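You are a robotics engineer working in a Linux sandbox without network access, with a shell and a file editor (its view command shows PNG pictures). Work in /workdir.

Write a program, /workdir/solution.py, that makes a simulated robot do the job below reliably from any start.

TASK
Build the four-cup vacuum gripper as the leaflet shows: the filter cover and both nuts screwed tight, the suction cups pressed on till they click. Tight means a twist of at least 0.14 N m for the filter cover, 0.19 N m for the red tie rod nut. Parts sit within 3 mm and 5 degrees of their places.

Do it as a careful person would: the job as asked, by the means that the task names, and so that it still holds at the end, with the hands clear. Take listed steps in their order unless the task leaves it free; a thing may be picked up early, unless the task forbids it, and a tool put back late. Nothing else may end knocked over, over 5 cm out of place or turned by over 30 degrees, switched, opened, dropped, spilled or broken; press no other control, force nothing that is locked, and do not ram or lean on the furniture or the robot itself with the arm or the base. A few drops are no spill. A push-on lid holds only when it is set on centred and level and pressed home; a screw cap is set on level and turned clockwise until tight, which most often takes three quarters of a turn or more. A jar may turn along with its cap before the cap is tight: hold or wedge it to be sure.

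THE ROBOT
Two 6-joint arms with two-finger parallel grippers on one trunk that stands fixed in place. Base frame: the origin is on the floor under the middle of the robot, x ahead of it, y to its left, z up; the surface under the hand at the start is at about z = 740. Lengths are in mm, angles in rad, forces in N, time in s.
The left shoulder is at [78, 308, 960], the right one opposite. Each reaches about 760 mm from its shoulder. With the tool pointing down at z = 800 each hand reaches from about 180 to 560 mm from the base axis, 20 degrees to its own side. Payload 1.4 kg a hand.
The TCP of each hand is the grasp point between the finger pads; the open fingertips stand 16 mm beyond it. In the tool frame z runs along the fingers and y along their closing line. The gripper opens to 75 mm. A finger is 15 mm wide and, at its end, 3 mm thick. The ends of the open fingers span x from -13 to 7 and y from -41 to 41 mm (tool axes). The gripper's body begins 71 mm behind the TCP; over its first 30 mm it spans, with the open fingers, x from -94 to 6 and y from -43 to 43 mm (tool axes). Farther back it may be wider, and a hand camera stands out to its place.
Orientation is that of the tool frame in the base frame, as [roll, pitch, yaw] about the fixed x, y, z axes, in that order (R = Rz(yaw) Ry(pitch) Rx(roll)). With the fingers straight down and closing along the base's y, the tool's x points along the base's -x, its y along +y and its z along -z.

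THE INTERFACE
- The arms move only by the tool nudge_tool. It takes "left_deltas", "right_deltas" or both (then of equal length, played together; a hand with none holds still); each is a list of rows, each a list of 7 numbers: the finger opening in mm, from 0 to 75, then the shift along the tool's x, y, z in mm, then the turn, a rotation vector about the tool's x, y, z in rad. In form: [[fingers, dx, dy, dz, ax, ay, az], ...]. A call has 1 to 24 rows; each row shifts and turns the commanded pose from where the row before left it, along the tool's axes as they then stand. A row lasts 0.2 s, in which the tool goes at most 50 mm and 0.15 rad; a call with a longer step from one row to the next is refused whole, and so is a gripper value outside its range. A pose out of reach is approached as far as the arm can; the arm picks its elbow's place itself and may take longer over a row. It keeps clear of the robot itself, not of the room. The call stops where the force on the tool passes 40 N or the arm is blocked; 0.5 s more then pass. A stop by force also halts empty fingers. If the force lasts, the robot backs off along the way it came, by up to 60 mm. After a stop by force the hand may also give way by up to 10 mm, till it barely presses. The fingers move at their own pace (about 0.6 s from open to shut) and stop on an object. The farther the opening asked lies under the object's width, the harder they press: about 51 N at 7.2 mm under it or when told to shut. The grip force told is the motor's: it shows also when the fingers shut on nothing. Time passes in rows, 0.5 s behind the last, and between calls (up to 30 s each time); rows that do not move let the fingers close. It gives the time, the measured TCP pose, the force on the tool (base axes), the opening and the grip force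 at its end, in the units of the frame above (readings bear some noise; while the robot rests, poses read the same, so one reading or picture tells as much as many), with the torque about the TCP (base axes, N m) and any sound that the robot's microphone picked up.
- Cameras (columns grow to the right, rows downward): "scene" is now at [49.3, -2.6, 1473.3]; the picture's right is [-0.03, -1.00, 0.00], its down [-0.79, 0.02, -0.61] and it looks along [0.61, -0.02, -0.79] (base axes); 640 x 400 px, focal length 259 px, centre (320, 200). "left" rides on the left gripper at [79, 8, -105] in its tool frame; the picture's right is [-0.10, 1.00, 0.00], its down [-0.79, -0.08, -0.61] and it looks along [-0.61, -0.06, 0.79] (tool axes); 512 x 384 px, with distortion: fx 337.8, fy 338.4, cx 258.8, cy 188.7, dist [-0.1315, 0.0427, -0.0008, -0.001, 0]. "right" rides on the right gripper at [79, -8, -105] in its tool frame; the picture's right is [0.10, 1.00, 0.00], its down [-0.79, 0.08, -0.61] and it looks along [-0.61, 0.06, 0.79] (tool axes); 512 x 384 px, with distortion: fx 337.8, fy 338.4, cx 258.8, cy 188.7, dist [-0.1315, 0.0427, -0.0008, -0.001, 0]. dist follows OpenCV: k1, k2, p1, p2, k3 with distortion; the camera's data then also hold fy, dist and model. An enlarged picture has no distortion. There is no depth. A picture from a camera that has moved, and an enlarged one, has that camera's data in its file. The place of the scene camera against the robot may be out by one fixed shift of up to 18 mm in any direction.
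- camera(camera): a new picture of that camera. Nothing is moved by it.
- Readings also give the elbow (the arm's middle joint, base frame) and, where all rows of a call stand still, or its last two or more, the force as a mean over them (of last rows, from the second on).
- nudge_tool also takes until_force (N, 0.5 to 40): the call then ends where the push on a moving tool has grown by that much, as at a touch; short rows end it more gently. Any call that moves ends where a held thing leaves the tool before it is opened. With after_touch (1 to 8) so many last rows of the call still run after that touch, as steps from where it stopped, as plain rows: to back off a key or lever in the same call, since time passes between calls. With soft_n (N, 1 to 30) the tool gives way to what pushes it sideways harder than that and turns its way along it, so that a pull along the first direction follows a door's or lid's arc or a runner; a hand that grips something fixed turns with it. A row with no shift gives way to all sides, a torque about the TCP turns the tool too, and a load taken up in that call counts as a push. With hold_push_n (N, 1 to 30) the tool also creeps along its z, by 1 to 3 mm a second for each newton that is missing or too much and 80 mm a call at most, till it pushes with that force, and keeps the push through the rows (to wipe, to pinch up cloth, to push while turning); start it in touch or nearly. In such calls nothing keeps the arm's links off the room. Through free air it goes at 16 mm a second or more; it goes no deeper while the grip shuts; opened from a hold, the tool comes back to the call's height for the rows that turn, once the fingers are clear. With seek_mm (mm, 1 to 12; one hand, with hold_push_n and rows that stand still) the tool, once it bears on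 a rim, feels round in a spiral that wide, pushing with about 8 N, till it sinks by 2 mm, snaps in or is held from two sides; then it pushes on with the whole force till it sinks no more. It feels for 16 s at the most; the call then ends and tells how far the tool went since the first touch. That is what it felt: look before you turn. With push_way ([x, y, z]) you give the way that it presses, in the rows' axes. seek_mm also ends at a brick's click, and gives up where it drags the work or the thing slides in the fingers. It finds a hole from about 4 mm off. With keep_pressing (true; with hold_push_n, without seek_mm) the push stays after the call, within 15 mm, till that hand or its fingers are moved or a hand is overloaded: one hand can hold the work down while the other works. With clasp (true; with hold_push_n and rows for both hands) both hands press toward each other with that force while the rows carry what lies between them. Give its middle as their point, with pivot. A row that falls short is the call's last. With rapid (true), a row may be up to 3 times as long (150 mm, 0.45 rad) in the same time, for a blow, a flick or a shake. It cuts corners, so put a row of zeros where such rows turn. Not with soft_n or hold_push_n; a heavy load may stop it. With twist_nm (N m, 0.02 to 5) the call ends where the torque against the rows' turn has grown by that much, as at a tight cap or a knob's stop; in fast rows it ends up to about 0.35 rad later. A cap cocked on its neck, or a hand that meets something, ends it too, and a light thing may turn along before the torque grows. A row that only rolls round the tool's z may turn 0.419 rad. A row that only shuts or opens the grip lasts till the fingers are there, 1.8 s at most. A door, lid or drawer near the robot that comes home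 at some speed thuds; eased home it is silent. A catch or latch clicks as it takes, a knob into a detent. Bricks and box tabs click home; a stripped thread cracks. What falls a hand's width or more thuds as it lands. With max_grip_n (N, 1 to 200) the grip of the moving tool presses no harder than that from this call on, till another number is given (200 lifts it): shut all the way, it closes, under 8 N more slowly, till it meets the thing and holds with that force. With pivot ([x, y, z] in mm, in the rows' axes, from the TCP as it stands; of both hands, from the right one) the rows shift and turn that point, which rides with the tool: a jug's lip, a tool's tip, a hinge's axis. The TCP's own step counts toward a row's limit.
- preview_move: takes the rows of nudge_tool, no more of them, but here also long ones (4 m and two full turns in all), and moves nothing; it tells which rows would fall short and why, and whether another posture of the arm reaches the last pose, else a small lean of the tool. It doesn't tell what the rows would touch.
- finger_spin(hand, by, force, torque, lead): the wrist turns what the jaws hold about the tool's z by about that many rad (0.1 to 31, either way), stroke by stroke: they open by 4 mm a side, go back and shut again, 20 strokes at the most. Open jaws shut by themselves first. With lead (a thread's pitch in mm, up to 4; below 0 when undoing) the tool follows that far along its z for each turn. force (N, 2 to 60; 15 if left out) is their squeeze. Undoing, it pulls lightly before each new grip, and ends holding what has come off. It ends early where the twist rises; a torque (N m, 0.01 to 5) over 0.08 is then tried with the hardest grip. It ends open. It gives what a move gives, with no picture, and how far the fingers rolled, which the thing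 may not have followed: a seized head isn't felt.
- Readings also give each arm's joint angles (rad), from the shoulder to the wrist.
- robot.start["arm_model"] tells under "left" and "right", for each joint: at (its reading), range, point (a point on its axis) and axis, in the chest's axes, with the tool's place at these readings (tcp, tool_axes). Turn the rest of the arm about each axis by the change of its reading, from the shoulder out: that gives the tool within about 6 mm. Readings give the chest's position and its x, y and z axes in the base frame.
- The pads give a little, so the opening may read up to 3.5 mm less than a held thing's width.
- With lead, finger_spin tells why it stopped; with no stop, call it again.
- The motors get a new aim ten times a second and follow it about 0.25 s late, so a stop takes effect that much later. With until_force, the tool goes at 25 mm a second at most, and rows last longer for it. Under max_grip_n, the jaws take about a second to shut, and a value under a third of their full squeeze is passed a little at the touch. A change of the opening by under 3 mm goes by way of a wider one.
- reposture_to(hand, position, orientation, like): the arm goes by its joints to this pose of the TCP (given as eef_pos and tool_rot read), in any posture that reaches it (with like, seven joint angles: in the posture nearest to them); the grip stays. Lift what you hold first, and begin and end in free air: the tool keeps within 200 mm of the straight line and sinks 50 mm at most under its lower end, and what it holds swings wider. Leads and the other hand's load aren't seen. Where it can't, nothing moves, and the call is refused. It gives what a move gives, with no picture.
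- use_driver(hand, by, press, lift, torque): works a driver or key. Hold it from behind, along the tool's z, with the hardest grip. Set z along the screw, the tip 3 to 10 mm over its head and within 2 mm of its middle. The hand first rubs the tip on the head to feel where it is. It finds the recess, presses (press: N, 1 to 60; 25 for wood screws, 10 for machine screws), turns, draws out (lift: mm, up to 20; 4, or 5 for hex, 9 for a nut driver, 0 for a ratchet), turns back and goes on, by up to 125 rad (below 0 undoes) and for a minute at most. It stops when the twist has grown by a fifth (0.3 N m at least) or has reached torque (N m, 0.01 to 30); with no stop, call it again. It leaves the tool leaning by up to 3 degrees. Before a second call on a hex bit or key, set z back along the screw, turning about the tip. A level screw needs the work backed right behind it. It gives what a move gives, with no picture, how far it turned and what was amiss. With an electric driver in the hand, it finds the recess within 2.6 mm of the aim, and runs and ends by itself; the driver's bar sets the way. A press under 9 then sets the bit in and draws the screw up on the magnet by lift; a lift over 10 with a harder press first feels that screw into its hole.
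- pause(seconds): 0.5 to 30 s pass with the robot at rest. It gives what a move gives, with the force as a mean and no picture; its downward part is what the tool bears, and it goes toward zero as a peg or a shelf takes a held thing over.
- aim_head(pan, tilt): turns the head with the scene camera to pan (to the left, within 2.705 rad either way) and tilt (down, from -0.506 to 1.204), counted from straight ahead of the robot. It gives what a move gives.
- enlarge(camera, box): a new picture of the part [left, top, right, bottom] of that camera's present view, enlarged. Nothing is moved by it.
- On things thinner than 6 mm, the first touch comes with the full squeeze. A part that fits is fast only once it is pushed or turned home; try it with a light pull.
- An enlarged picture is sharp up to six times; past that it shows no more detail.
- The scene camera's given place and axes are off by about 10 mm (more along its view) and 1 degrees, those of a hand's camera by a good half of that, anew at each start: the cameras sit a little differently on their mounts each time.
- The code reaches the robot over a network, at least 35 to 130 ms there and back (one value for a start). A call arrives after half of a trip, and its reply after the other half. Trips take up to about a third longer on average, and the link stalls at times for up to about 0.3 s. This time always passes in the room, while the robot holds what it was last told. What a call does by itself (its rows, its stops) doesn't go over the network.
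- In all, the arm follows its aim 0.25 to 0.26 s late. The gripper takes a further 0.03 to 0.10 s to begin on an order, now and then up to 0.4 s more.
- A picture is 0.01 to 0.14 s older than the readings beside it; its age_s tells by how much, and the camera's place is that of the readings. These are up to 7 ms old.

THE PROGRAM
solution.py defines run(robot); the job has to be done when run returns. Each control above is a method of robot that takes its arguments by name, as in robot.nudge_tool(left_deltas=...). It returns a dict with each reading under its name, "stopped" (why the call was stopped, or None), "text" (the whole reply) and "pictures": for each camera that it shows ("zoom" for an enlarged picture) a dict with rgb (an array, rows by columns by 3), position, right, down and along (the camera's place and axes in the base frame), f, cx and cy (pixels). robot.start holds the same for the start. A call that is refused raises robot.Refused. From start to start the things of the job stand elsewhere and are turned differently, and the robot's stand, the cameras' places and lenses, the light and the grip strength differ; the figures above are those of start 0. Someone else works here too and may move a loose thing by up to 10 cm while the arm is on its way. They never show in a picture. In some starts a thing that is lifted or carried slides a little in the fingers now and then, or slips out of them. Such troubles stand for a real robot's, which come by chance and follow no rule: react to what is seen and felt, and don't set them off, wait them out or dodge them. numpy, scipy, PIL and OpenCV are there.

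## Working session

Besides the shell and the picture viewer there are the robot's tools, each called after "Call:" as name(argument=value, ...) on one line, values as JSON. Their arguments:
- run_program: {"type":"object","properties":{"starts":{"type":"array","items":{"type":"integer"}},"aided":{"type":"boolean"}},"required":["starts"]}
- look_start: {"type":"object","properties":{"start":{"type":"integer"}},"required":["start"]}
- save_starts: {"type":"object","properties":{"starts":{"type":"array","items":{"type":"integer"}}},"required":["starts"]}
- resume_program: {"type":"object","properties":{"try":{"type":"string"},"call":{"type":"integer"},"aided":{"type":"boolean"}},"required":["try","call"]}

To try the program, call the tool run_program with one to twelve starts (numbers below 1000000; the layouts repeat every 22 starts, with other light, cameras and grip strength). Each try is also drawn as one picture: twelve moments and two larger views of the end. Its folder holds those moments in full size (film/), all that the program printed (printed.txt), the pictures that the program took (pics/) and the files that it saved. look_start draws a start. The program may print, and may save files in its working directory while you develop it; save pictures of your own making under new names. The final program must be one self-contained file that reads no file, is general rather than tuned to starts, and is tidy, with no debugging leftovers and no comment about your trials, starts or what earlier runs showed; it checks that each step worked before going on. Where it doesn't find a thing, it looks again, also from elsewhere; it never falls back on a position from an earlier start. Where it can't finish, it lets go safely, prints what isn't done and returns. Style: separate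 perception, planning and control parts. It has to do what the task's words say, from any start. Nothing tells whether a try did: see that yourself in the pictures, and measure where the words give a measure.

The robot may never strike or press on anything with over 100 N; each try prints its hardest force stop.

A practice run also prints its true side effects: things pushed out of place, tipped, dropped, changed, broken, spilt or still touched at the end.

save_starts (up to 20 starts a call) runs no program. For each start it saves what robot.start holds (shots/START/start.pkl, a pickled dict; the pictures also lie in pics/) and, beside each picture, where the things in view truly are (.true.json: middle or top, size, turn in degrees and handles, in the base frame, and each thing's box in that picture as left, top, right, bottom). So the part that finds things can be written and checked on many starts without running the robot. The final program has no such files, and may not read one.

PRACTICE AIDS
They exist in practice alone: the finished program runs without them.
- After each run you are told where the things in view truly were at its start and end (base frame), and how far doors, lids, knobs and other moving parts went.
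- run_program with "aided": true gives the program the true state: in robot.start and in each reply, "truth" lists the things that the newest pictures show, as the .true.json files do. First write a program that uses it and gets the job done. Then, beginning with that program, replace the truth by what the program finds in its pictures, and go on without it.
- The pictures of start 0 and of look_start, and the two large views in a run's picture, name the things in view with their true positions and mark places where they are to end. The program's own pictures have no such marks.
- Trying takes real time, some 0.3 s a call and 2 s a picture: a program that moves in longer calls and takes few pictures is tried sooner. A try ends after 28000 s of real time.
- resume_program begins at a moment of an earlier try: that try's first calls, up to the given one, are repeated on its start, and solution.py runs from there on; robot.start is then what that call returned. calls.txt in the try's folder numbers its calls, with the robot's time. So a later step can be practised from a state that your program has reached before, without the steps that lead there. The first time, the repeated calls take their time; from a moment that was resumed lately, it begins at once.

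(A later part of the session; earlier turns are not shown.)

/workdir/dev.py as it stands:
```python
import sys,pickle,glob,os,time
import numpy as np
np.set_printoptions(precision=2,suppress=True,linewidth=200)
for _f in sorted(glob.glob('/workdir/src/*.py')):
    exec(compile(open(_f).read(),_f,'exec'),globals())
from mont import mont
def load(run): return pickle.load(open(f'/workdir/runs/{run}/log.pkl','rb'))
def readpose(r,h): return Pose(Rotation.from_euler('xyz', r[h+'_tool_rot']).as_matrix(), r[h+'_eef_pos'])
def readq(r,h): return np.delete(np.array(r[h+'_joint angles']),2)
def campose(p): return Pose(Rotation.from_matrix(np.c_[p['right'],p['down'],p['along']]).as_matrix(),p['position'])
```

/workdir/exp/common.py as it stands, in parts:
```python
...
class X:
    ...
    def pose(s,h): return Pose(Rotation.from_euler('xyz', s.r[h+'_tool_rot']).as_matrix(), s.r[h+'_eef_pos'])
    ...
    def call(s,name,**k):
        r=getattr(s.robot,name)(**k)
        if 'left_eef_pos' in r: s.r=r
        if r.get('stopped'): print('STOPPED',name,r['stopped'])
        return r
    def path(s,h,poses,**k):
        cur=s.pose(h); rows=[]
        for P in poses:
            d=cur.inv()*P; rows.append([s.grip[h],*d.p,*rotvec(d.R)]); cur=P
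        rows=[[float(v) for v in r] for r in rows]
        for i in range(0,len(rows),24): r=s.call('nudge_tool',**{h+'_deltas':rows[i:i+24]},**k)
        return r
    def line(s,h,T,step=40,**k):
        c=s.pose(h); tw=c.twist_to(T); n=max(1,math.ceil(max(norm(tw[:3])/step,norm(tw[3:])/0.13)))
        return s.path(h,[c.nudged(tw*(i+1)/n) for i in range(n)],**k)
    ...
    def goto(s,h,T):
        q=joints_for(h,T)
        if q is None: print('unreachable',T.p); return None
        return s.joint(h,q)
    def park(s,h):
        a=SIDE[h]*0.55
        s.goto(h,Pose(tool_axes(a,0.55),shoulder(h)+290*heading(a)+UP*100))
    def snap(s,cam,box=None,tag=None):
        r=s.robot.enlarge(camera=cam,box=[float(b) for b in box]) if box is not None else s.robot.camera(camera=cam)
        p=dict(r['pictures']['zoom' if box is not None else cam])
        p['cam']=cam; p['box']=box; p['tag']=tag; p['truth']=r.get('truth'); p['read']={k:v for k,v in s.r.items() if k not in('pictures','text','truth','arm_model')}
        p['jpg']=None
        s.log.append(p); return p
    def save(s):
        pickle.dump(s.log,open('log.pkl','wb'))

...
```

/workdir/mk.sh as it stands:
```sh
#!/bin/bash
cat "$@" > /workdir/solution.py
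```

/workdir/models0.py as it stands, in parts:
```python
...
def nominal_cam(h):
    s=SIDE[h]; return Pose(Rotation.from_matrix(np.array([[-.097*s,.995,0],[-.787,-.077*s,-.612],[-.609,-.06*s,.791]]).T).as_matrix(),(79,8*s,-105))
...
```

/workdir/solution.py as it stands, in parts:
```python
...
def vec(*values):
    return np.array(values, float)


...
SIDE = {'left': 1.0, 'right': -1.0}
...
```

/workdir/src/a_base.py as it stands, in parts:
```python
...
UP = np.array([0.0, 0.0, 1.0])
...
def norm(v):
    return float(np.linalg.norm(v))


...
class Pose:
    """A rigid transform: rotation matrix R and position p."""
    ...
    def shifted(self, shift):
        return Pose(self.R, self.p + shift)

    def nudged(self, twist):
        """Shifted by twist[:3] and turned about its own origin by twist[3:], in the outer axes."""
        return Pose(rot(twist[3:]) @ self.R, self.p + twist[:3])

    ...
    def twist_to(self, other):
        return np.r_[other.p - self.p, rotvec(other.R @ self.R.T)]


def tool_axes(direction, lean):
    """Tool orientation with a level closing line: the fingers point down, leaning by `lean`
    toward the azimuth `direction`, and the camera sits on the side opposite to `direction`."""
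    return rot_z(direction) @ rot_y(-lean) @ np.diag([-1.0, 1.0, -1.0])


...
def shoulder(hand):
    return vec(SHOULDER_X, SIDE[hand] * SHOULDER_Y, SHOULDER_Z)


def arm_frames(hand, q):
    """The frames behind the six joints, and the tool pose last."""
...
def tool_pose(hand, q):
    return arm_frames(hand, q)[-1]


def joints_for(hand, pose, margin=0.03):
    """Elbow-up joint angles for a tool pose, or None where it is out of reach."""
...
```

```bash
cd /workdir; cat tmp/o3.txt | head -90; ls start0 start0/pics pics; cat runs/007_start3/printed.txt | head; ls runs/007_start3
```

```text
scene 0.7233060651833814 [ 7.72  4.57 -0.8   0.13 -0.86 -0.06]
boardA [494.74 354.66 740.  ] -1.3043035209541067 0.7370327184200018
boardB [ 496.79 -254.86  740.  ] -0.011708942879659928 0.7332254557216351
22 right [ 0.12  0.18  1.85  1.1   1.58 -0.01] s 0.55 n 782 [-5.2   6.97  0.35] [-1.25 -5.55  2.87]
23 right [-0.13  0.03  1.93  1.18  1.57 -1.31] s 0.74 n 660 [-0.06  8.11  4.16] [ 5.32 -1.66  2.58]
24 right [0.96 0.6  1.17 1.37 1.57 0.8 ] s 0.57 n 960 [-0.38 17.92 -0.32] [-5.56 -3.46  1.45]
25 right [ 0.6   0.16  1.89  0.81  1.13 -0.95] s 0.72 n 777 [-16.9   14.11   2.58] [ 4.22 -2.34  0.47]
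26 right [ 0.01  0.12  2.06  0.95  1.56 -0.  ] s 0.74 n 709 [-7.08  7.54  3.28] [-0.35 -5.43  2.47]
27 right [ 0.88 -0.2   2.23  0.53  1.59  0.04] s 0.59 n 1374 [-7.52 24.77 -3.36] [-0.88 -7.29  2.6 ]
28 right [ 0.68  0.64  1.21  1.29  1.58 -1.2 ] s 0.52 n 789 [-11.88   5.18   1.88] [ 3.29 -3.42  2.33]
29 right [ 0.19  0.44  1.61  1.09  1.   -1.57] s 0.50 n 1174 [-2.32  4.47  0.87] [ 2.54 -1.54  0.32]
30 right [ 0.63  0.5   1.54  1.1   1.57 -0.3 ] s 0.81 n 507 [-13.65  17.51   6.18] [ 1.34 -5.36  2.71]
31 right [ 0.93  0.26  1.75  0.5   1.49 -0.11] s 0.52 n 973 [-4.82 25.52 -0.54] [ 0.55 -8.43  2.  ]
32 right [0.3  0.17 1.92 1.05 1.57 0.87] s 0.62 n 869 [-3.87 14.72  2.28] [-4.28 -4.32  2.38]
33 right [0.67 0.15 1.84 1.15 1.57 0.01] s 0.73 n 752 [-11.56  20.93   5.35] [-0.24 -5.66  2.85]
34 right [0.5  0.95 0.78 1.42 1.57 1.12] s 0.47 n 1204 [-0.23 14.99 -1.96] [-8.58 -5.73 -0.  ]
35 right [0.07 0.55 1.46 1.12 1.57 0.01] s 0.67 n 728 [-5.34  8.34  4.14] [-0.08 -5.85  2.82]
36 right [ 0.67  0.12  1.83  1.19  1.57 -0.27] s 0.79 n 665 [-14.03  20.33   5.28] [ 1.32 -5.45  2.75]
37 right [ 0.91  0.69  1.18  1.27  1.57 -0.01] s 0.75 n 652 [-15.36  27.26   5.41] [ 0.11 -5.17  2.59]
38 right [0.56 0.52 1.48 1.15 1.57 0.  ] s 0.69 n 963 [-10.53  18.46   4.06] [-0.49 -5.02  2.79]
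39 right [0.05 0.31 1.8  1.03 1.57 0.  ] s 0.53 n 902 [-5.62  1.96  1.58] [-2.02 -5.42  2.55]
40 right [-0.09  0.07  1.88  1.18  1.57  0.  ] s 0.78 n 754 [-6.66  5.63  3.  ] [-0.26 -5.76  2.52]
41 right [ 0.55  0.86  0.84  1.44  1.56 -0.01] s 0.53 n 1260 [-8.91 15.18  2.07] [-1.64 -5.31  1.96]
42 right [ 0.13 -0.01  2.1   1.05  1.57  0.94] s 0.82 n 625 [-4.53 10.69  1.65] [-4.85 -4.01  2.6 ]
43 right [0.94 0.5  1.42 1.22 1.57 0.  ] s 0.74 n 585 [-15.78  27.02   4.75] [ 0.17 -5.25  2.81]
44 right [-0.16  0.39  1.51  1.23  1.58  0.01] s 0.75 n 668 [-5.84  0.55  5.16] [-0.66 -5.9   2.67]
45 right [-0.27  0.65  1.37  1.24  0.83 -1.73] s 0.69 n 1533 [ 0.22 11.56 -1.51] [ 3.45  1.27 -1.43]
46 right [0.38 0.05 2.02 1.06 1.56 0.34] s 0.78 n 557 [-6.09 16.27  3.06] [-2.08 -5.49  2.81]
47 right [0.11 0.13 2.05 0.96 1.57 0.01] s 0.53 n 769 [-5.82  5.82  0.25] [-1.81 -5.23  2.48]
48 right [ 0.54  0.42  1.43  1.28  1.57 -0.78] s 0.76 n 717 [-15.48  14.75   4.58] [ 3.86 -3.61  2.87]
49 right [ 0.19  0.36  1.67  1.11  1.57 -0.17] s 0.70 n 869 [-5.84 11.58  5.07] [ 0.66 -5.91  2.45]
50 right [ 0.26  0.51  1.57  1.46  1.67 -0.24] s 0.56 n 358 [-16.66   9.57   0.54] [-0.51 -1.16  3.32]
51 right [ 0.31 -0.37  2.47  0.62  1.57 -0.01] s 0.72 n 1252 [-11.21  13.58  -3.98] [-0.12 -5.74  2.62]
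52 right [-0.06  0.58  1.38  1.2   1.57  0.76] s 0.73 n 634 [-8.05  6.09  3.42] [-4.2  -5.13  2.66]
53 right [0.31 0.5  1.41 1.23 1.57 0.  ] s 0.45 n 928 [-9.06  4.17 -2.66] [-2.49 -4.69  2.38]
54 right [-0.25  0.17  1.83  1.14  1.57 -0.62] s 0.77 n 559 [-2.15  2.    4.73] [ 2.88 -4.59  2.62]
55 right [ 0.7   0.7   1.15  1.28  1.57 -1.77] s 0.53 n 655 [ -6.1  -10.55  -1.93] [ 1.15 -2.37  1.93]
56 right [ 1.02 -0.1   2.43  0.03  1.57 -0.  ] s 0.49 n 1078 [-11.41  17.19 -11.06] [-2.15 -6.96  1.82]
57 right [-0.13  0.66  1.32  1.16  1.57  0.01] s 0.68 n 671 [-3.39  2.41  3.73] [-0.05 -6.2   2.95]
68 left [0.15 0.15 1.91 1.07 1.58 1.19] s 0.78 n 769 [0.07 4.48 0.77] [-0.7   1.81 -1.87]
69 left [ 0.36  0.15  1.85  1.15  1.57 -1.36] s 0.73 n 786 [ 2.21 -3.16  5.85] [ 0.45 -2.09 -2.77]
70 left [ 0.2   0.56  1.4   1.17  1.57 -0.01] s 0.73 n 998 [ 2.17  2.77 -0.4 ] [ 1.56  1.03 -1.93]
71 left [-0.12  0.29  1.85  1.03  1.55  0.95] s 0.78 n 935 [ 1.22  1.3  -2.9 ] [-0.16  2.63 -2.15]
72 left [ 0.56  0.27  1.82  1.05  1.56 -1.07] s 0.76 n 551 [ 6.07 -2.06  1.24] [ 1.48 -0.77 -2.32]
73 left [ 0.49  0.19  1.8   1.19  1.57 -0.  ] s 0.81 n 620 [5.53 4.07 2.81] [ 0.97  0.57 -2.05]
74 left [ 0.35  0.48  1.46  1.2   1.57 -0.  ] s 0.71 n 1094 [2.52 3.92 0.29] [ 1.2   0.99 -2.13]
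75 left [ 0.84  0.77  1.05  1.32  1.57 -0.75] s 0.70 n 547 [9.   2.91 4.83] [ 2.39  0.28 -2.27]
76 left [-0.21  0.17  1.78  1.2   1.58 -1.4 ] s 0.74 n 960 [-3.41 -1.32  3.06] [ 0.88 -2.62 -2.35]
77 left [ 0.08 -0.22  2.42  0.38  1.9   0.49] s 0.75 n 987 [3.68 4.2  2.7 ] [ 0.77  2.12 -1.46]
78 left [-0.24  0.23  1.75  1.14  1.58 -0.81] s 0.76 n 1004 [-2.45 -1.57  3.13] [ 1.97 -1.69 -2.22]
79 left [ 0.2   0.45  1.63  1.12  1.59 -0.47] s 0.74 n 790 [3.27 1.62 0.91] [ 1.65 -0.57 -2.09]
80 left [ 0.61  0.21  1.87  1.07  1.57 -0.67] s 0.76 n 530 [ 7.76 -1.71  6.82] [ 0.69 -0.72 -2.67]
81 left [-0.48  0.01  2.04  1.1   1.57 -0.01] s 0.79 n 699 [-0.59 -2.49  2.82] [ 2.87  0.57 -2.05]
82 left [ 0.12  0.07  2.04  0.71  1.55 -0.04] s 0.75 n 1244 [4.16 2.78 1.06] [ 1.45  0.73 -2.14]
83 left [-0.39 -0.05  2.07  1.12  1.57 -0.18] s 0.82 n 785 [-0.46 -3.2   2.61] [ 2.61 -0.11 -2.28]
84 left [0.66 0.69 1.06 1.38 1.57 0.84] s 0.75 n 1130 [-0.72  7.39  1.26] [-0.91  2.16 -2.18]
85 left [0.81 1.02 0.67 1.46 1.57 1.19] s 0.74 n 765 [-5.4   9.52  2.43] [-1.65  2.   -2.32]
86 left [-0.29  0.56  1.38  1.21  1.58  0.08] s 0.71 n 990 [ 1.   -0.53 -0.5 ] [ 2.18  1.12 -2.38]
87 left [-0.22  0.84  0.99  1.3   1.57 -0.81] s 0.67 n 805 [-0.48  1.85  0.55] [ 2.21 -1.31 -2.58]
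88 left [ 0.79  0.5   1.34  1.31  1.56 -1.26] s 0.68 n 250 [ 6.44 -0.81  1.88] [ 2.14 -0.73 -1.82]
89 left [-0.48  0.38  1.61  1.15  1.57 -0.  ] s 0.76 n 820 [-0.4  -3.59  1.3 ] [ 2.66  0.73 -2.16]
90 left [-0.23  0.58  1.3   1.24  1.57  1.28] s 0.79 n 634 [-3.09 -0.05 -4.71] [-1.24  3.78 -2.62]
91 left [-0.25  0.39  1.71  1.17  1.65 -0.64] s 0.78 n 556 [-2.77 -2.62  3.2 ] [ 1.79 -1.57 -2.3 ]
92 left [ 0.15  0.22  1.91  1.01  1.58 -0.83] s 0.74 n 542 [2.51 1.02 2.35] [ 1.83 -1.24 -1.77]
93 left [ 0.99 -0.52  2.51  0.53  1.9   0.42] s 0.77 n 1324 [10.36  9.46  3.63] [-0.11  1.95 -0.79]
94 left [-0.28 -0.1   2.12  1.11  1.57 -0.38] s 0.80 n 361 [-0.96 -0.52  1.72] [ 2.33 -0.33 -2.18]
95 left [ 0.12  0.62  1.33  0.84  1.56 -0.  ] s 0.66 n 1134 [1.2 4.4 0.7] [ 1.51  1.72 -2.25]
96 left [0.12 0.45 1.51 1.1  1.69 1.03] s 0.79 n 988 [0.39 3.56 0.41] [-0.91  2.41 -1.92]
97 left [-0.58  0.13  1.97  0.99  0.97 -1.49] s 0.75 n 1559 [-4.99  1.41  2.53] [ 0.52 -3.28 -2.95]
98 left [ 0.24 -0.23  2.24  0.66  1.14 -0.69] s 0.78 n 1169 [ 3.65  1.88 -0.16] [ 1.61 -0.43 -2.59]
99 left [ 0.41  0.91  0.84  1.39  1.57 -1.49] s 0.72 n 928 [ 6.   -0.87  4.04] [ 1.51 -2.19 -2.75]
100 left [0.91 0.48 1.63 0.53 1.82 0.4 ] s 0.75 n 1085 [ 8.03 13.11  5.45] [-0.11  2.75 -1.17]
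101 left [0.34 0.76 0.99 1.26 1.6  0.28] s 0.71 n 1041 [0.7  8.01 1.05] [ 0.69  2.03 -2.35]
102 left [ 0.65  0.28  1.84  1.04  1.57 -1.16] s 0.72 n 258 [ 4.03 -3.48  0.12] [ 1.84  0.6  -2.31]
103 left [0.07 0.78 1.08 1.27 1.57 0.41] s 0.71 n 1128 [-1.82  2.23 -2.29] [ 0.85  2.33 -2.17]
pics:

start0:
pics

start0/pics:
000_left.json
000_left.png
000_right.json
000_right.png
000_scene.json
000_scene.png
241.98053741455078
calls.txt
film
film.png
log.pkl
pics
printed.txt
solution.py
```

Call:
look_start(start=3)

```text
time_s: 0.0
left_eef_pos: [290.0, 421.7, 1006.1]
left_tool_rot: [3.129, 0.002, -3.141]
left_wrist_force: [-0.2, 0.1, -0.2]
left_ft_torque: [-0.01, -0.01, 0.02]
left_grip_width: 75.1
left_finger_force: 0.1
left_joint angles: [-0.412, 0.103, 0.0, 1.614, 1.419, 1.581, -0.412]
left_elbow: [103.0, 319.0, 1223.1]
right_eef_pos: [286.1, -169.1, 1007.7]
right_tool_rot: [-3.138, -0.012, -3.133]
right_wrist_force: [-0.2, -0.6, 0.1]
right_ft_torque: [-0.02, 0.02, -0.01]
right_grip_width: 75.1
right_finger_force: 0.1
right_joint angles: [0.45, 0.122, 0.0, 1.588, 1.443, 1.569, 0.443]
right_elbow: [107.0, -277.1, 1222.1]
chest position: [0.0, 0.2, 959.9]
chest axes: [[1.0, 0.0004, 0.0], [-0.0004, 1.0, 0.0], [0.0, 0.0, 1.0]]
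head pan, tilt: [-0.012, 1.023]
pictures: runs/008_start3/pics/000_scene.png, runs/008_start3/pics/000_right.png, runs/008_start3/pics/000_left.png
```

View /workdir/runs/008_start3/pics/000_scene.png

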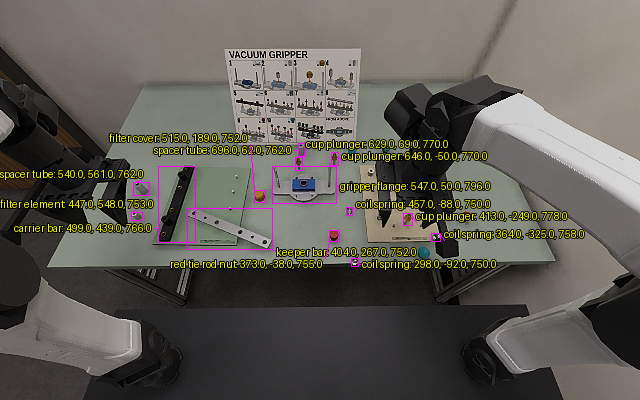

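View /workdir/tmp/z16.png

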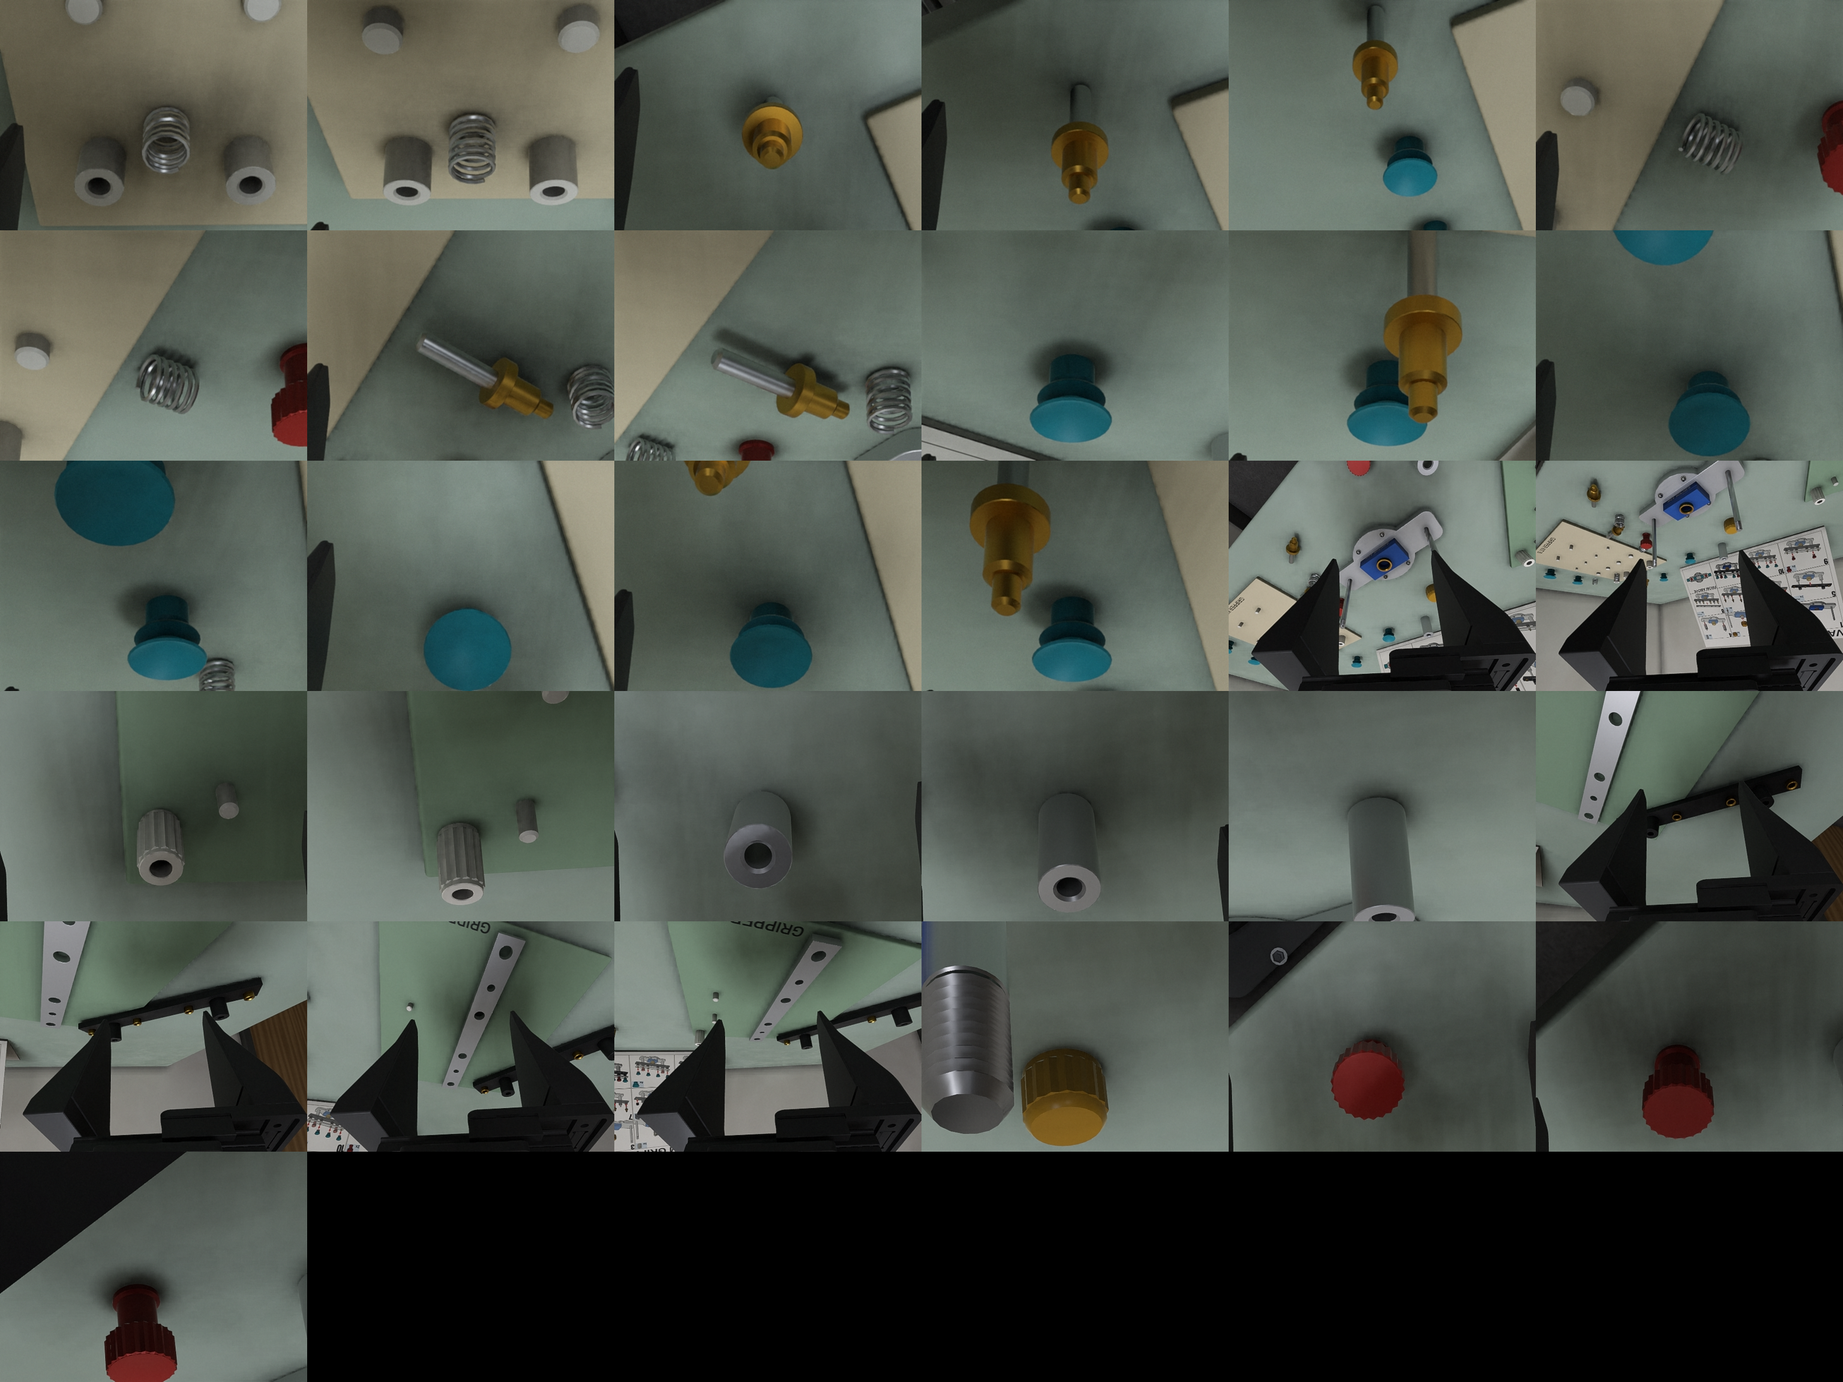

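```bash
cd /workdir; cat > tmp/arm1.py <<'EOF'
from models0 import *
def torques(h,q):
    Fr=arm_frames(h,q); s=SIDE[h]
    axes=[-s*Fr[0].R[:,2],Fr[1].R[:,1],Fr[2].R[:,1],Fr[3].R[:,1],s*Fr[4].R[:,0],s*Fr[5].R[:,2]]
    masses=[(1,Fr[1]((0,0,132)),1.4),(2,Fr[2]((122,0,50)),1.0),(3,Fr[3]((0,0,-50)),.45),(4,Fr[4]((0,0,-30)),.4),(5,Fr[6]((-40,0,-90)),.8)]
    return np.array([sum(axes[j]@np.cross(p-Fr[j].p,vec(0,0,-9.81*m))/1000 for k,p,m in masses if k>=j) for j in range(6)])
for run in ('007_start3','007_start5','007_start7'):
    L=load(run); res,names,_=pickle.load(open(f'tmp/cal_{run}.pkl','rb'))
    for h in ('right','left'):
        D=[(readq(L[i]['read'],h),Pose(R,p),readq(L[i]['read'],h)-readq(L[i-1]['read'],h),readpose(L[i]['read'],h),i) for i,R,p,s,n in res if L[i]['cam']==h and s>=.68]
        if len(D)<8: continue
        N=nominal_cam(h); TQ=[torques(h,d[0]) for d in D]
        G=dict(off=(6,.05),cam=(6,[5]*3+[.02]*3),base=(6,[3]*3+[.01]*3),gain=(6,.02),sag=(6,.01),back=(6,.005),sin=(12,.02),link=(3,2))
        for use in (('off','cam'),('off','cam','base'),('off','cam','gain'),('off','cam','sag'),('off','cam','gain','sag'),('off','cam','gain','sag','back'),('off','cam','sin','sag'),('off','cam','gain','sag','base'),('off','cam','sin','sag','back','base')):
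            sg=np.concatenate([np.ones(G[k][0])*G[k][1] for k in use])
            def un(x):
                o={k:np.zeros(G[k][0]) for k in G}; j=0
                for k in use: o[k]=x[j:j+G[k][0]]; j+=G[k][0]
                return o
            def err(x):
                o=un(x); E=[]
                for (q,C,dq,T,i),tq in zip(D,TQ):
                    qq=q+o['off']+o['gain']*(q-vec(.2,.3,1.7,1.1,1.57,0))+o['sag']*tq+o['back']*np.sign(dq)+o['sin'][:6]*np.sin(q)+o['sin'][6:]*np.cos(q)
                    M=Pose(None,shoulder(h)).nudged(o['base'])*Pose(None,-shoulder(h))*tool_pose(h,qq)*(N.nudged(o['cam']))
                    A=Pose(None,(0,0,230)); E.append((M*A).twist_to(C*A))
                return np.array(E)
            r=least_squares(lambda x:np.r_[(err(x*sg)/[.7,.7,1,.004,.004,.004]).ravel(),x],np.zeros(len(sg)),loss='soft_l1',f_scale=2)
            E=err(r.x*sg); print(run,h,len(D),use,np.sqrt((E**2).mean(0))*[1,1,1,57,57,57])
            if len(use)>=4 and use[-1] in('back','base'): print('     ',{k:(v*(1 if k in('cam','base') else 57.3)*(vec(1,1,1,57,57,57) if k in('cam','base') else 1)) for k,v in un(r.x*sg).items() if k in use})
EOF
./py tmp/arm1.py
```

```text
007_start3 right 19 ('off', 'cam') [3.84 7.99 4.2  0.27 0.43 0.18]
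007_start3 right 19 ('off', 'cam', 'base') [0.76 1.01 0.8  0.25 0.25 0.17]
007_start3 right 19 ('off', 'cam', 'gain') [2.92 2.85 2.54 0.25 0.5  1.02]
007_start3 right 19 ('off', 'cam', 'sag') [2.8  8.05 1.81 0.29 0.66 0.16]
007_start3 right 19 ('off', 'cam', 'gain', 'sag') [2.95 2.74 2.28 0.25 0.51 1.03]
007_start3 right 19 ('off', 'cam', 'gain', 'sag', 'back') [2.92 2.61 2.38 0.24 0.48 1.01]
      {'off': array([ 0.44, -6.4 ,  5.89, -5.08,  0.51,  3.88]), 'cam': array([-3.91,  8.33,  6.95, -0.4 , -0.36, -0.19]), 'gain': array([ 2.13,  0.5 ,  0.75, -0.39, -0.56,  1.49]), 'sag': array([-0.  ,  0.3 , -0.35, -0.03, -0.04, -0.  ]), 'back': array([ 0.14,  0.14,  0.16, -0.09, -0.1 , -0.66])}
007_start3 right 19 ('off', 'cam', 'sin', 'sag') [2.72 2.54 2.33 0.27 0.48 0.97]
007_start3 right 19 ('off', 'cam', 'gain', 'sag', 'base') [0.69 1.02 0.74 0.25 0.23 0.16]
      {'off': array([-0.18, -0.01, -0.78, -5.15,  0.42,  2.69]), 'cam': array([-5.72,  6.32,  5.09, -0.61,  0.01, -0.18]), 'base': array([-24.1 ,  -0.15,   0.29,  -0.04,  -0.23,  -0.01]), 'gain': array([-0.04,  0.07, -0.29, -0.64, -0.27,  0.02]), 'sag': array([-0.  , -0.01,  0.09, -0.18,  0.04,  0.  ])}
007_start3 right 19 ('off', 'cam', 'sin', 'sag', 'back', 'base') [0.56 0.94 0.73 0.24 0.23 0.14]
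      {'off': array([ 0.49,  0.24, -1.27, -4.7 ,  0.19,  2.35]), 'cam': array([-5.62,  6.28,  4.73, -0.59, -0.03, -0.22]), 'base': array([-23.28,   0.2 ,  -0.06,  -0.05,  -0.23,   0.02]), 'sag': array([-0.  , -0.02,  0.09, -0.08,  0.02,  0.  ]), 'back': array([-0.01,  0.01,  0.01, -0.04, -0.01, -0.13]), 'sin': array([-0.13,  0.16,  0.75, -0.62,  0.2 ,  0.01, -0.77, -0.33,  0.19,  0.25,  0.42,  0.47])}
007_start3 left 34 ('off', 'cam') [2.56 3.76 2.29 0.77 0.5  0.25]
007_start3 left 34 ('off', 'cam', 'base') [0.74 0.9  1.32 0.37 0.43 0.23]
007_start3 left 34 ('off', 'cam', 'gain') [2.27 2.15 2.24 0.75 0.46 0.46]
007_start3 left 34 ('off', 'cam', 'sag') [2.39 3.55 1.93 0.76 0.42 0.25]
007_start3 left 34 ('off', 'cam', 'gain', 'sag') [2.29 2.07 1.91 0.75 0.39 0.46]
007_start3 left 34 ('off', 'cam', 'gain', 'sag', 'back') [2.32 1.96 1.87 0.73 0.39 0.44]
      {'off': array([-1.28,  0.77, -2.85,  0.78, -2.23,  0.72]), 'cam': array([-0.39,  0.78,  0.15, -0.49, -0.24, -0.2 ]), 'gain': array([-0.81,  0.13, -0.45,  0.51, -0.01,  0.01]), 'sag': array([-0.  , -0.04,  0.52,  0.81, -0.45,  0.  ]), 'back': array([-0.05, -0.12, -0.03,  0.02, -0.1 , -0.16])}
007_start3 left 34 ('off', 'cam', 'sin', 'sag') [2.11 2.1  1.9  0.74 0.4  0.46]
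007_start3 left 34 ('off', 'cam', 'gain', 'sag', 'base') [0.76 0.87 1.27 0.38 0.32 0.22]
      {'off': array([-0.5 , -0.87,  2.42,  0.39, -2.6 ,  1.33]), 'cam': array([-0.2 ,  1.04,  1.29, -0.6 , -0.26, -0.33]), 'base': array([ 7.95,  4.53,  1.05,  0.14, -1.43,  0.02]), 'gain': array([-0.01, -0.83,  0.05,  0.48, -0.6 , -0.07]), 'sag': array([-0.  ,  0.16, -0.13,  0.83, -0.01, -0.  ])}
007_start3 left 34 ('off', 'cam', 'sin', 'sag', 'back', 'base') [0.74 0.81 1.27 0.38 0.32 0.2 ]
      {'off': array([-0.49, -0.27,  1.85,  0.21, -2.59,  1.43]), 'cam': array([-0.32,  1.05,  1.12, -0.61, -0.26, -0.34]), 'base': array([ 7.79,  4.6 ,  0.86,  0.15, -1.41,  0.02]), 'sag': array([ 0.  ,  0.15, -0.11,  1.03, -0.01,  0.  ]), 'back': array([-0.06, -0.04, -0.  , -0.02, -0.02, -0.08]), 'sin': array([ 0.06, -0.76,  0.4 ,  0.56, -0.03,  0.04, -0.03, -0.28, -0.15, -0.66,  0.56, -0.14])}
007_start5 right 35 ('off', 'cam') [2.09 4.52 2.72 0.35 0.31 0.19]
007_start5 right 35 ('off', 'cam', 'base') [0.93 0.68 0.74 0.21 0.28 0.18]
007_start5 right 35 ('off', 'cam', 'gain') [1.37 1.88 2.1  0.36 0.34 0.6 ]
007_start5 right 35 ('off', 'cam', 'sag') [1.93 4.45 1.64 0.39 0.34 0.19]
007_start5 right 35 ('off', 'cam', 'gain', 'sag') [1.42 1.7  1.51 0.33 0.34 0.6 ]
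007_start5 right 35 ('off', 'cam', 'gain', 'sag', 'back') [1.43 1.62 1.47 0.34 0.33 0.6 ]
      {'off': array([-0.16,  3.97, -5.84,  2.29,  0.92,  1.43]), 'cam': array([ 2.48,  2.1 ,  0.45, -0.14,  0.07, -0.03]), 'gain': array([-1.46,  1.53,  0.67,  2.43,  0.75, -0.23]), 'sag': array([ 0.  , -0.23,  0.74,  0.68, -0.02,  0.  ]), 'back': array([-0.05, -0.  , -0.04, -0.07, -0.01, -0.05])}
007_start5 right 35 ('off', 'cam', 'sin', 'sag') [1.33 1.68 1.42 0.34 0.36 0.61]
007_start5 right 35 ('off', 'cam', 'gain', 'sag', 'base') [0.84 0.64 0.73 0.2  0.28 0.17]
      {'off': array([-0.06, -0.13,  1.1 ,  2.17,  0.66,  1.7 ]), 'cam': array([ 3.39,  2.26,  1.22, -0.24,  0.06, -0.01]), 'base': array([14.06,  1.56, -1.86, -0.17, -0.65, -0.  ]), 'gain': array([ 0.11,  0.25, -0.08, -0.19, -0.06, -0.02]), 'sag': array([-0.  ,  0.  ,  0.03,  0.36, -0.09, -0.  ])}
007_start5 right 35 ('off', 'cam', 'sin', 'sag', 'back', 'base') [0.79 0.65 0.72 0.2  0.27 0.16]
      {'off': array([-0.01, -0.29,  0.92,  1.72,  0.77,  1.67]), 'cam': array([ 3.39,  2.25,  1.5 , -0.24,  0.05, -0.02]), 'base': array([13.98,  1.5 , -1.87, -0.2 , -0.67, -0.  ]), 'sag': array([ 0.  , -0.03,  0.07,  0.43, -0.08, -0.  ]), 'back': array([-0.02,  0.02,  0.  , -0.05, -0.02, -0.08]), 'sin': array([ 0.1 ,  0.57, -0.14,  0.48, -0.15,  0.05, -0.09,  0.29,  0.08,  0.18,  0.04,  0.02])}
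007_start5 left 26 ('off', 'cam') [2.52 1.03 1.82 0.58 0.54 0.23]
007_start5 left 26 ('off', 'cam', 'base') [0.99 0.62 1.24 0.28 0.46 0.23]
007_start5 left 26 ('off', 'cam', 'gain') [2.57 1.04 1.76 0.58 0.51 0.22]
007_start5 left 26 ('off', 'cam', 'sag') [2.34 1.18 1.74 0.57 0.52 0.23]
007_start5 left 26 ('off', 'cam', 'gain', 'sag') [2.46 1.04 1.69 0.57 0.53 0.22]
007_start5 left 26 ('off', 'cam', 'gain', 'sag', 'back') [2.44 0.98 1.66 0.56 0.53 0.21]
      {'off': array([ 0.35, -2.55,  2.25, -0.48,  0.3 , -2.38]), 'cam': array([ 3.2 , -1.44,  4.48, -0.65, -0.06,  0.55]), 'gain': array([ 0.  , -0.75,  0.54,  0.71, -0.47, -0.09]), 'sag': array([-0.  ,  0.21, -0.31,  1.05,  0.29,  0.  ]), 'back': array([ 0.  ,  0.08, -0.02, -0.1 ,  0.05,  0.03])}
007_start5 left 26 ('off', 'cam', 'sin', 'sag') [2.14 1.14 1.65 0.55 0.52 0.2 ]
007_start5 left 26 ('off', 'cam', 'gain', 'sag', 'base') [0.91 0.63 1.18 0.29 0.41 0.21]
      {'off': array([-0.31, -0.01,  1.17,  0.17,  0.32, -3.06]), 'cam': array([ 3.01, -0.43,  3.88, -0.34,  0.16,  0.51]), 'base': array([-2.54, -4.9 , -3.86,  0.08, -1.15,  0.01]), 'gain': array([ 0.12,  0.27, -0.01, -0.3 , -0.82, -0.06]), 'sag': array([-0.  ,  0.01, -0.25,  0.68,  0.16,  0.  ])}
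007_start5 left 26 ('off', 'cam', 'sin', 'sag', 'back', 'base') [0.88 0.58 1.16 0.28 0.42 0.19]
      {'off': array([-0.63, -0.33,  1.46,  0.02, -0.23, -3.21]), 'cam': array([ 2.93, -0.37,  4.24, -0.33,  0.16,  0.52]), 'base': array([-2.29, -4.87, -3.96,  0.08, -1.16,  0.03]), 'sag': array([-0.  ,  0.03, -0.27,  0.72,  0.16,  0.  ]), 'back': array([-0.05,  0.  , -0.01,  0.01, -0.  , -0.02]), 'sin': array([ 0.38,  0.26, -0.19,  0.06,  0.56,  0.03,  0.33,  0.06, -0.04,  0.44,  0.82,  0.24])}
```

```bash
cd /workdir; cat > exp/e4.py <<'EOF'

def run(robot):
    x=X(robot); x.park('left'); x.park('right')
    C=Pose(tool_axes(-1.57,1.2),[340,130,1040]); print(joints_for('left',C))
    x.goto('left',C)
    for a,g in ((0,75),(0,20),(-0.8,75),(-1.3,20),(-1.3,75),(0.8,40),(1.57,20),(1.57,75)):
        T=Pose(tool_axes(a,0),[330,-130,900]); x.grip['right']=g
        if x.goto('right',T) is None: continue
        x.call('pause',seconds=0.5)
        x.snap('left',[0,0,512,384],'other'); x.snap('left',[106,0,406,225],'otherz'); x.snap('right',[0,0,512,384],'self'); x.snap('right',[156,115,356,265],'selfz')
    x.park('left'); h='right'; x.grip[h]=75
    # fine positioning
    rng=np.random.default_rng(0)
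    for lean in (0,0.5):
        T=Pose(tool_axes(0.6,lean),[360,-60,890]); x.goto(h,T)
        for k in range(4):
            G=T.shifted(rng.uniform(-3,3,3)); out=[]
            for i in range(5):
                e=x.pose(h).twist_to(G); out.append(np.r_[e[:3],norm(e[3:])*57].round(1)); x.path(h,[G])
            print('plain',lean,*out)
        for amp in (2,4):
          for k in range(3):
            G=T.shifted(rng.uniform(-3,3,3)); out=[]
            for i in range(4):
                e=x.pose(h).twist_to(G); out.append(np.r_[e[:3],norm(e[3:])*57].round(1))
                d=vec(.6,.6,.5)*amp; x.path(h,[G.shifted(d),G.shifted(-d*.7),G.shifted(d*.45),G.shifted(-d*.25),G])
            print('dither',lean,amp,*out)
        for ax in range(3):
            p0=x.pose(h); out=[]
            for sg in (1,1,1,1,-1,-1,-1,-1,-1,-1):
                r=x.path(h,[x.pose(h).shifted(np.eye(3)[ax]*sg*0.7)]); out.append(((x.pose(h).p-p0.p)[ax].round(1),r[h+'_wrist_force'][ax]))
            print('steps',ax,*['%.1f/%.1f'%o for o in out])
        p0=x.pose(h)
        for i in range(6):
            r=x.line(h,x.pose(h).shifted(-UP*5),step=2.5); print('down',p0.twist_to(x.pose(h))*[1,1,1,57,57,57],r[h+'_wrist_force'],r[h+'_ft_torque'])
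    print(r['text'])
    x.save()
EOF
./mk.sh src/a_base.py exp/common.py exp/e4.py
```

```text
(no output)
```

Call:
run_program(starts=[5])

```text
start 5: the program ran to its end; ended at 213 s after 214 calls; force stops 0; side effects: none; picture: runs/009_start5/film.png
truly, at the start (base frame, mm): gripper flange middle [432.0, -20.0, 796.0], turned -89.0 degrees; filter element middle [293.0, 40.0, 753.0], turned -61.0 degrees; spacer tube middle [568.0, 65.0, 762.0], turned -19.0 degrees; spacer tube middle [267.0, -33.0, 762.0], turned 58.0 degrees; carrier bar middle [442.0, 370.0, 766.0], turned -5.0 degrees; keeper bar middle [351.0, 262.0, 752.0], turned -176.0 degrees; coil spring middle [499.0, -557.0, 750.0], turned 86.0 degrees; cup plunger middle [440.0, -349.0, 778.0], turned -173.0 degrees; coil spring middle [656.0, -362.0, 750.0], turned -56.0 degrees; cup plunger middle [361.0, -456.0, 778.0], turned 18.0 degrees; coil spring middle [530.0, -410.0, 758.0], turned -141.0 degrees; cup plunger middle [591.0, -122.0, 770.0], turned 58.0 degrees; coil spring middle [224.0, -428.0, 750.0], turned 102.0 degrees; cup plunger middle [632.0, -495.0, 770.0], turned 18.0 degrees; filter cover middle [326.0, 96.0, 752.0], turned 53.0 degrees; red tie rod nut middle [275.0, -291.0, 763.0], turned 76.0 degrees
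truly, at the end (base frame, mm): gripper flange middle [432.0, -20.0, 796.0], turned -89.0 degrees; filter element middle [293.0, 40.0, 753.0], turned -61.0 degrees; spacer tube middle [568.0, 65.0, 762.0], turned -19.0 degrees; spacer tube middle [267.0, -33.0, 762.0], turned 58.0 degrees; carrier bar middle [442.0, 370.0, 766.0], turned -5.0 degrees; keeper bar middle [351.0, 262.0, 752.0], turned -176.0 degrees; cup plunger middle [440.0, -349.0, 778.0], turned -173.0 degrees; cup plunger middle [361.0, -456.0, 778.0], turned 18.0 degrees; coil spring middle [530.0, -410.0, 758.0], turned -141.0 degrees; cup plunger middle [591.0, -122.0, 770.0], turned 58.0 degrees; coil spring middle [224.0, -428.0, 750.0], turned 102.0 degrees; cup plunger middle [632.0, -495.0, 770.0], turned 18.0 degrees; filter cover middle [326.0, 96.0, 752.0], turned 53.0 degrees; red tie rod nut middle [275.0, -291.0, 763.0], turned 76.0 degrees; red tie rod nut middle [395.0, -181.0, 755.0], turned 77.0 degrees; suction cup middle [450.0, -183.0, 752.0], turned -9.0 degrees
 0.8  0.2] [0.5 0.9 1.9 0.3] [ 1.4 -0.2 -0.1  0.3] [-0.2  0.1 -0.9  0.2] [-0.7 -0.2 -0.3  0.3]
plain 0.5 [-2.3  2.2  3.3  0.3] [0.3 1.2 1.4 0.3] [1.1 0.  1.5 0.4] [-0.8  0.6 -0.3  0.2] [-0.1 -1.  -2.   0.2]
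plain 0.5 [-2.5 -2.6 -4.9  0.4] [1.9 0.6 1.9 0.4] [ 0.6 -1.   0.2  0.2] [ 0.4  0.1 -0.4  0.1] [-0.7  0.3 -0.4  0.1]
dither 0.5 2 [ 1.7 -1.6 -0.2  0.2] [-0.3 -0.4 -0.3  0.4] [-0.4 -0.4 -0.3  0.4] [ 0.1 -0.2 -0.5  0.3]
dither 0.5 2 [ 2.1 -0.6  1.9  0.4] [ 0.1 -0.1  0.1  0.1] [0.2 0.7 1.5 0.3] [-0.7 -0.3 -1.2  0.3]
dither 0.5 2 [-4.7  3.8  1.4  0.1] [0.  0.5 1.2 0.4] [ 0.1 -0.4  0.   0.2] [ 0.6 -0.1 -0.2  0.1]
dither 0.5 4 [ 0.8  0.1 -5.3  0.2] [-0.2  0.4 -0.2  0.4] [ 0.  -0.  -0.1  0.5] [-0.1 -0.1  0.8  0.2]
dither 0.5 4 [ 0.3 -4.6  1.9  0.2] [0.1 0.  0.1 0.4] [ 0.1 -0.2  0.2  0.3] [-0.3 -0.1 -0.2  0.3]
dither 0.5 4 [ 2.9  0.3 -2.3  0.1] [ 0.2 -0.3  0.1  0.2] [0.3 0.2 0.4 0.2] [-0.2 -0.1  0.1  0.2]
steps 0 0.2/-0.3 1.2/-1.9 1.5/0.0 2.0/-0.9 2.0/-0.7 1.9/0.3 1.6/0.1 0.9/1.8 0.9/0.4 -0.7/1.2
steps 1 -0.1/-0.1 0.1/-0.2 1.0/0.5 2.2/-1.3 1.8/-0.3 1.5/0.1 1.8/1.5 0.7/0.6 0.2/0.7 -1.2/1.0
steps 2 0.9/-0.4 0.8/-0.1 1.3/-0.8 2.0/-0.1 1.9/0.5 1.9/0.7 1.9/0.4 2.0/0.0 1.6/0.4 1.6/0.0
down [ 0.3   0.2  -3.4   0.19 -0.28 -0.11] [-0.6, 0.3, 0.8] [-0.03, -0.01, 0.03]
down [ 0.7   0.1  -9.5   0.06 -0.09 -0.11] [-0.1, -0.4, -0.1] [0.0, -0.02, 0.0]
down [  1.     0.1  -14.3    0.13  -0.19  -0.11] [0.7, 0.2, 0.5] [-0.01, 0.02, -0.02]
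down [  1.     0.6  -18.2    0.19  -0.28   0.  ] [-0.5, 0.9, 0.1] [0.0, 0.02, -0.02]
down [  0.6   -0.4  -24.1    0.13  -0.19  -0.06] [0.5, 0.0, 0.9] [-0.01, 0.01, -0.03]
down [  0.2    0.3  -28.8    0.08  -0.22   0.02] [0.2, 0.3, 0.3] [0.02, -0.01, -0.01]
time_s: 213.0
left_eef_pos: [308.6, 450.8, 1059.3]
left_tool_rot: [-3.138, 0.548, -2.595]
left_wrist_force: [-0.6, 0.4, 0.0]
left_ft_torque: [-0.01, -0.01, 0.0]
left_grip_width: 74.9
left_finger_force: 0.0
left_joint angles: [-0.546, -0.227, 0.0, 1.756, 1.063, 1.567, 0.0]
left_elbow: [26.9, 280.1, 1217.0]
right_eef_pos: [361.0, -62.2, 859.4]
right_tool_rot: [-3.142, 0.506, -2.537]
right_wrist_force: [0.2, 0.3, 0.3]
right_ft_torque: [0.02, -0.01, -0.01]
right_grip_width: 74.9
right_finger_force: 0.1
right_joint angles: [0.675, 0.255, 0.0, 2.072, 0.309, 1.606, 0.063]
right_elbow: [128.0, -246.1, 1215.0]
right joints allow a turn about the tool's z of: [2.094, -2.094]
chest position: [-0.0, 0.0, 960.0]
chest axes: [[1.0, 0.0, 0.0], [0.0, 1.0, 0.0], [0.0, 0.0, 1.0]]
head pan, tilt: [0.003, 1.077]
```

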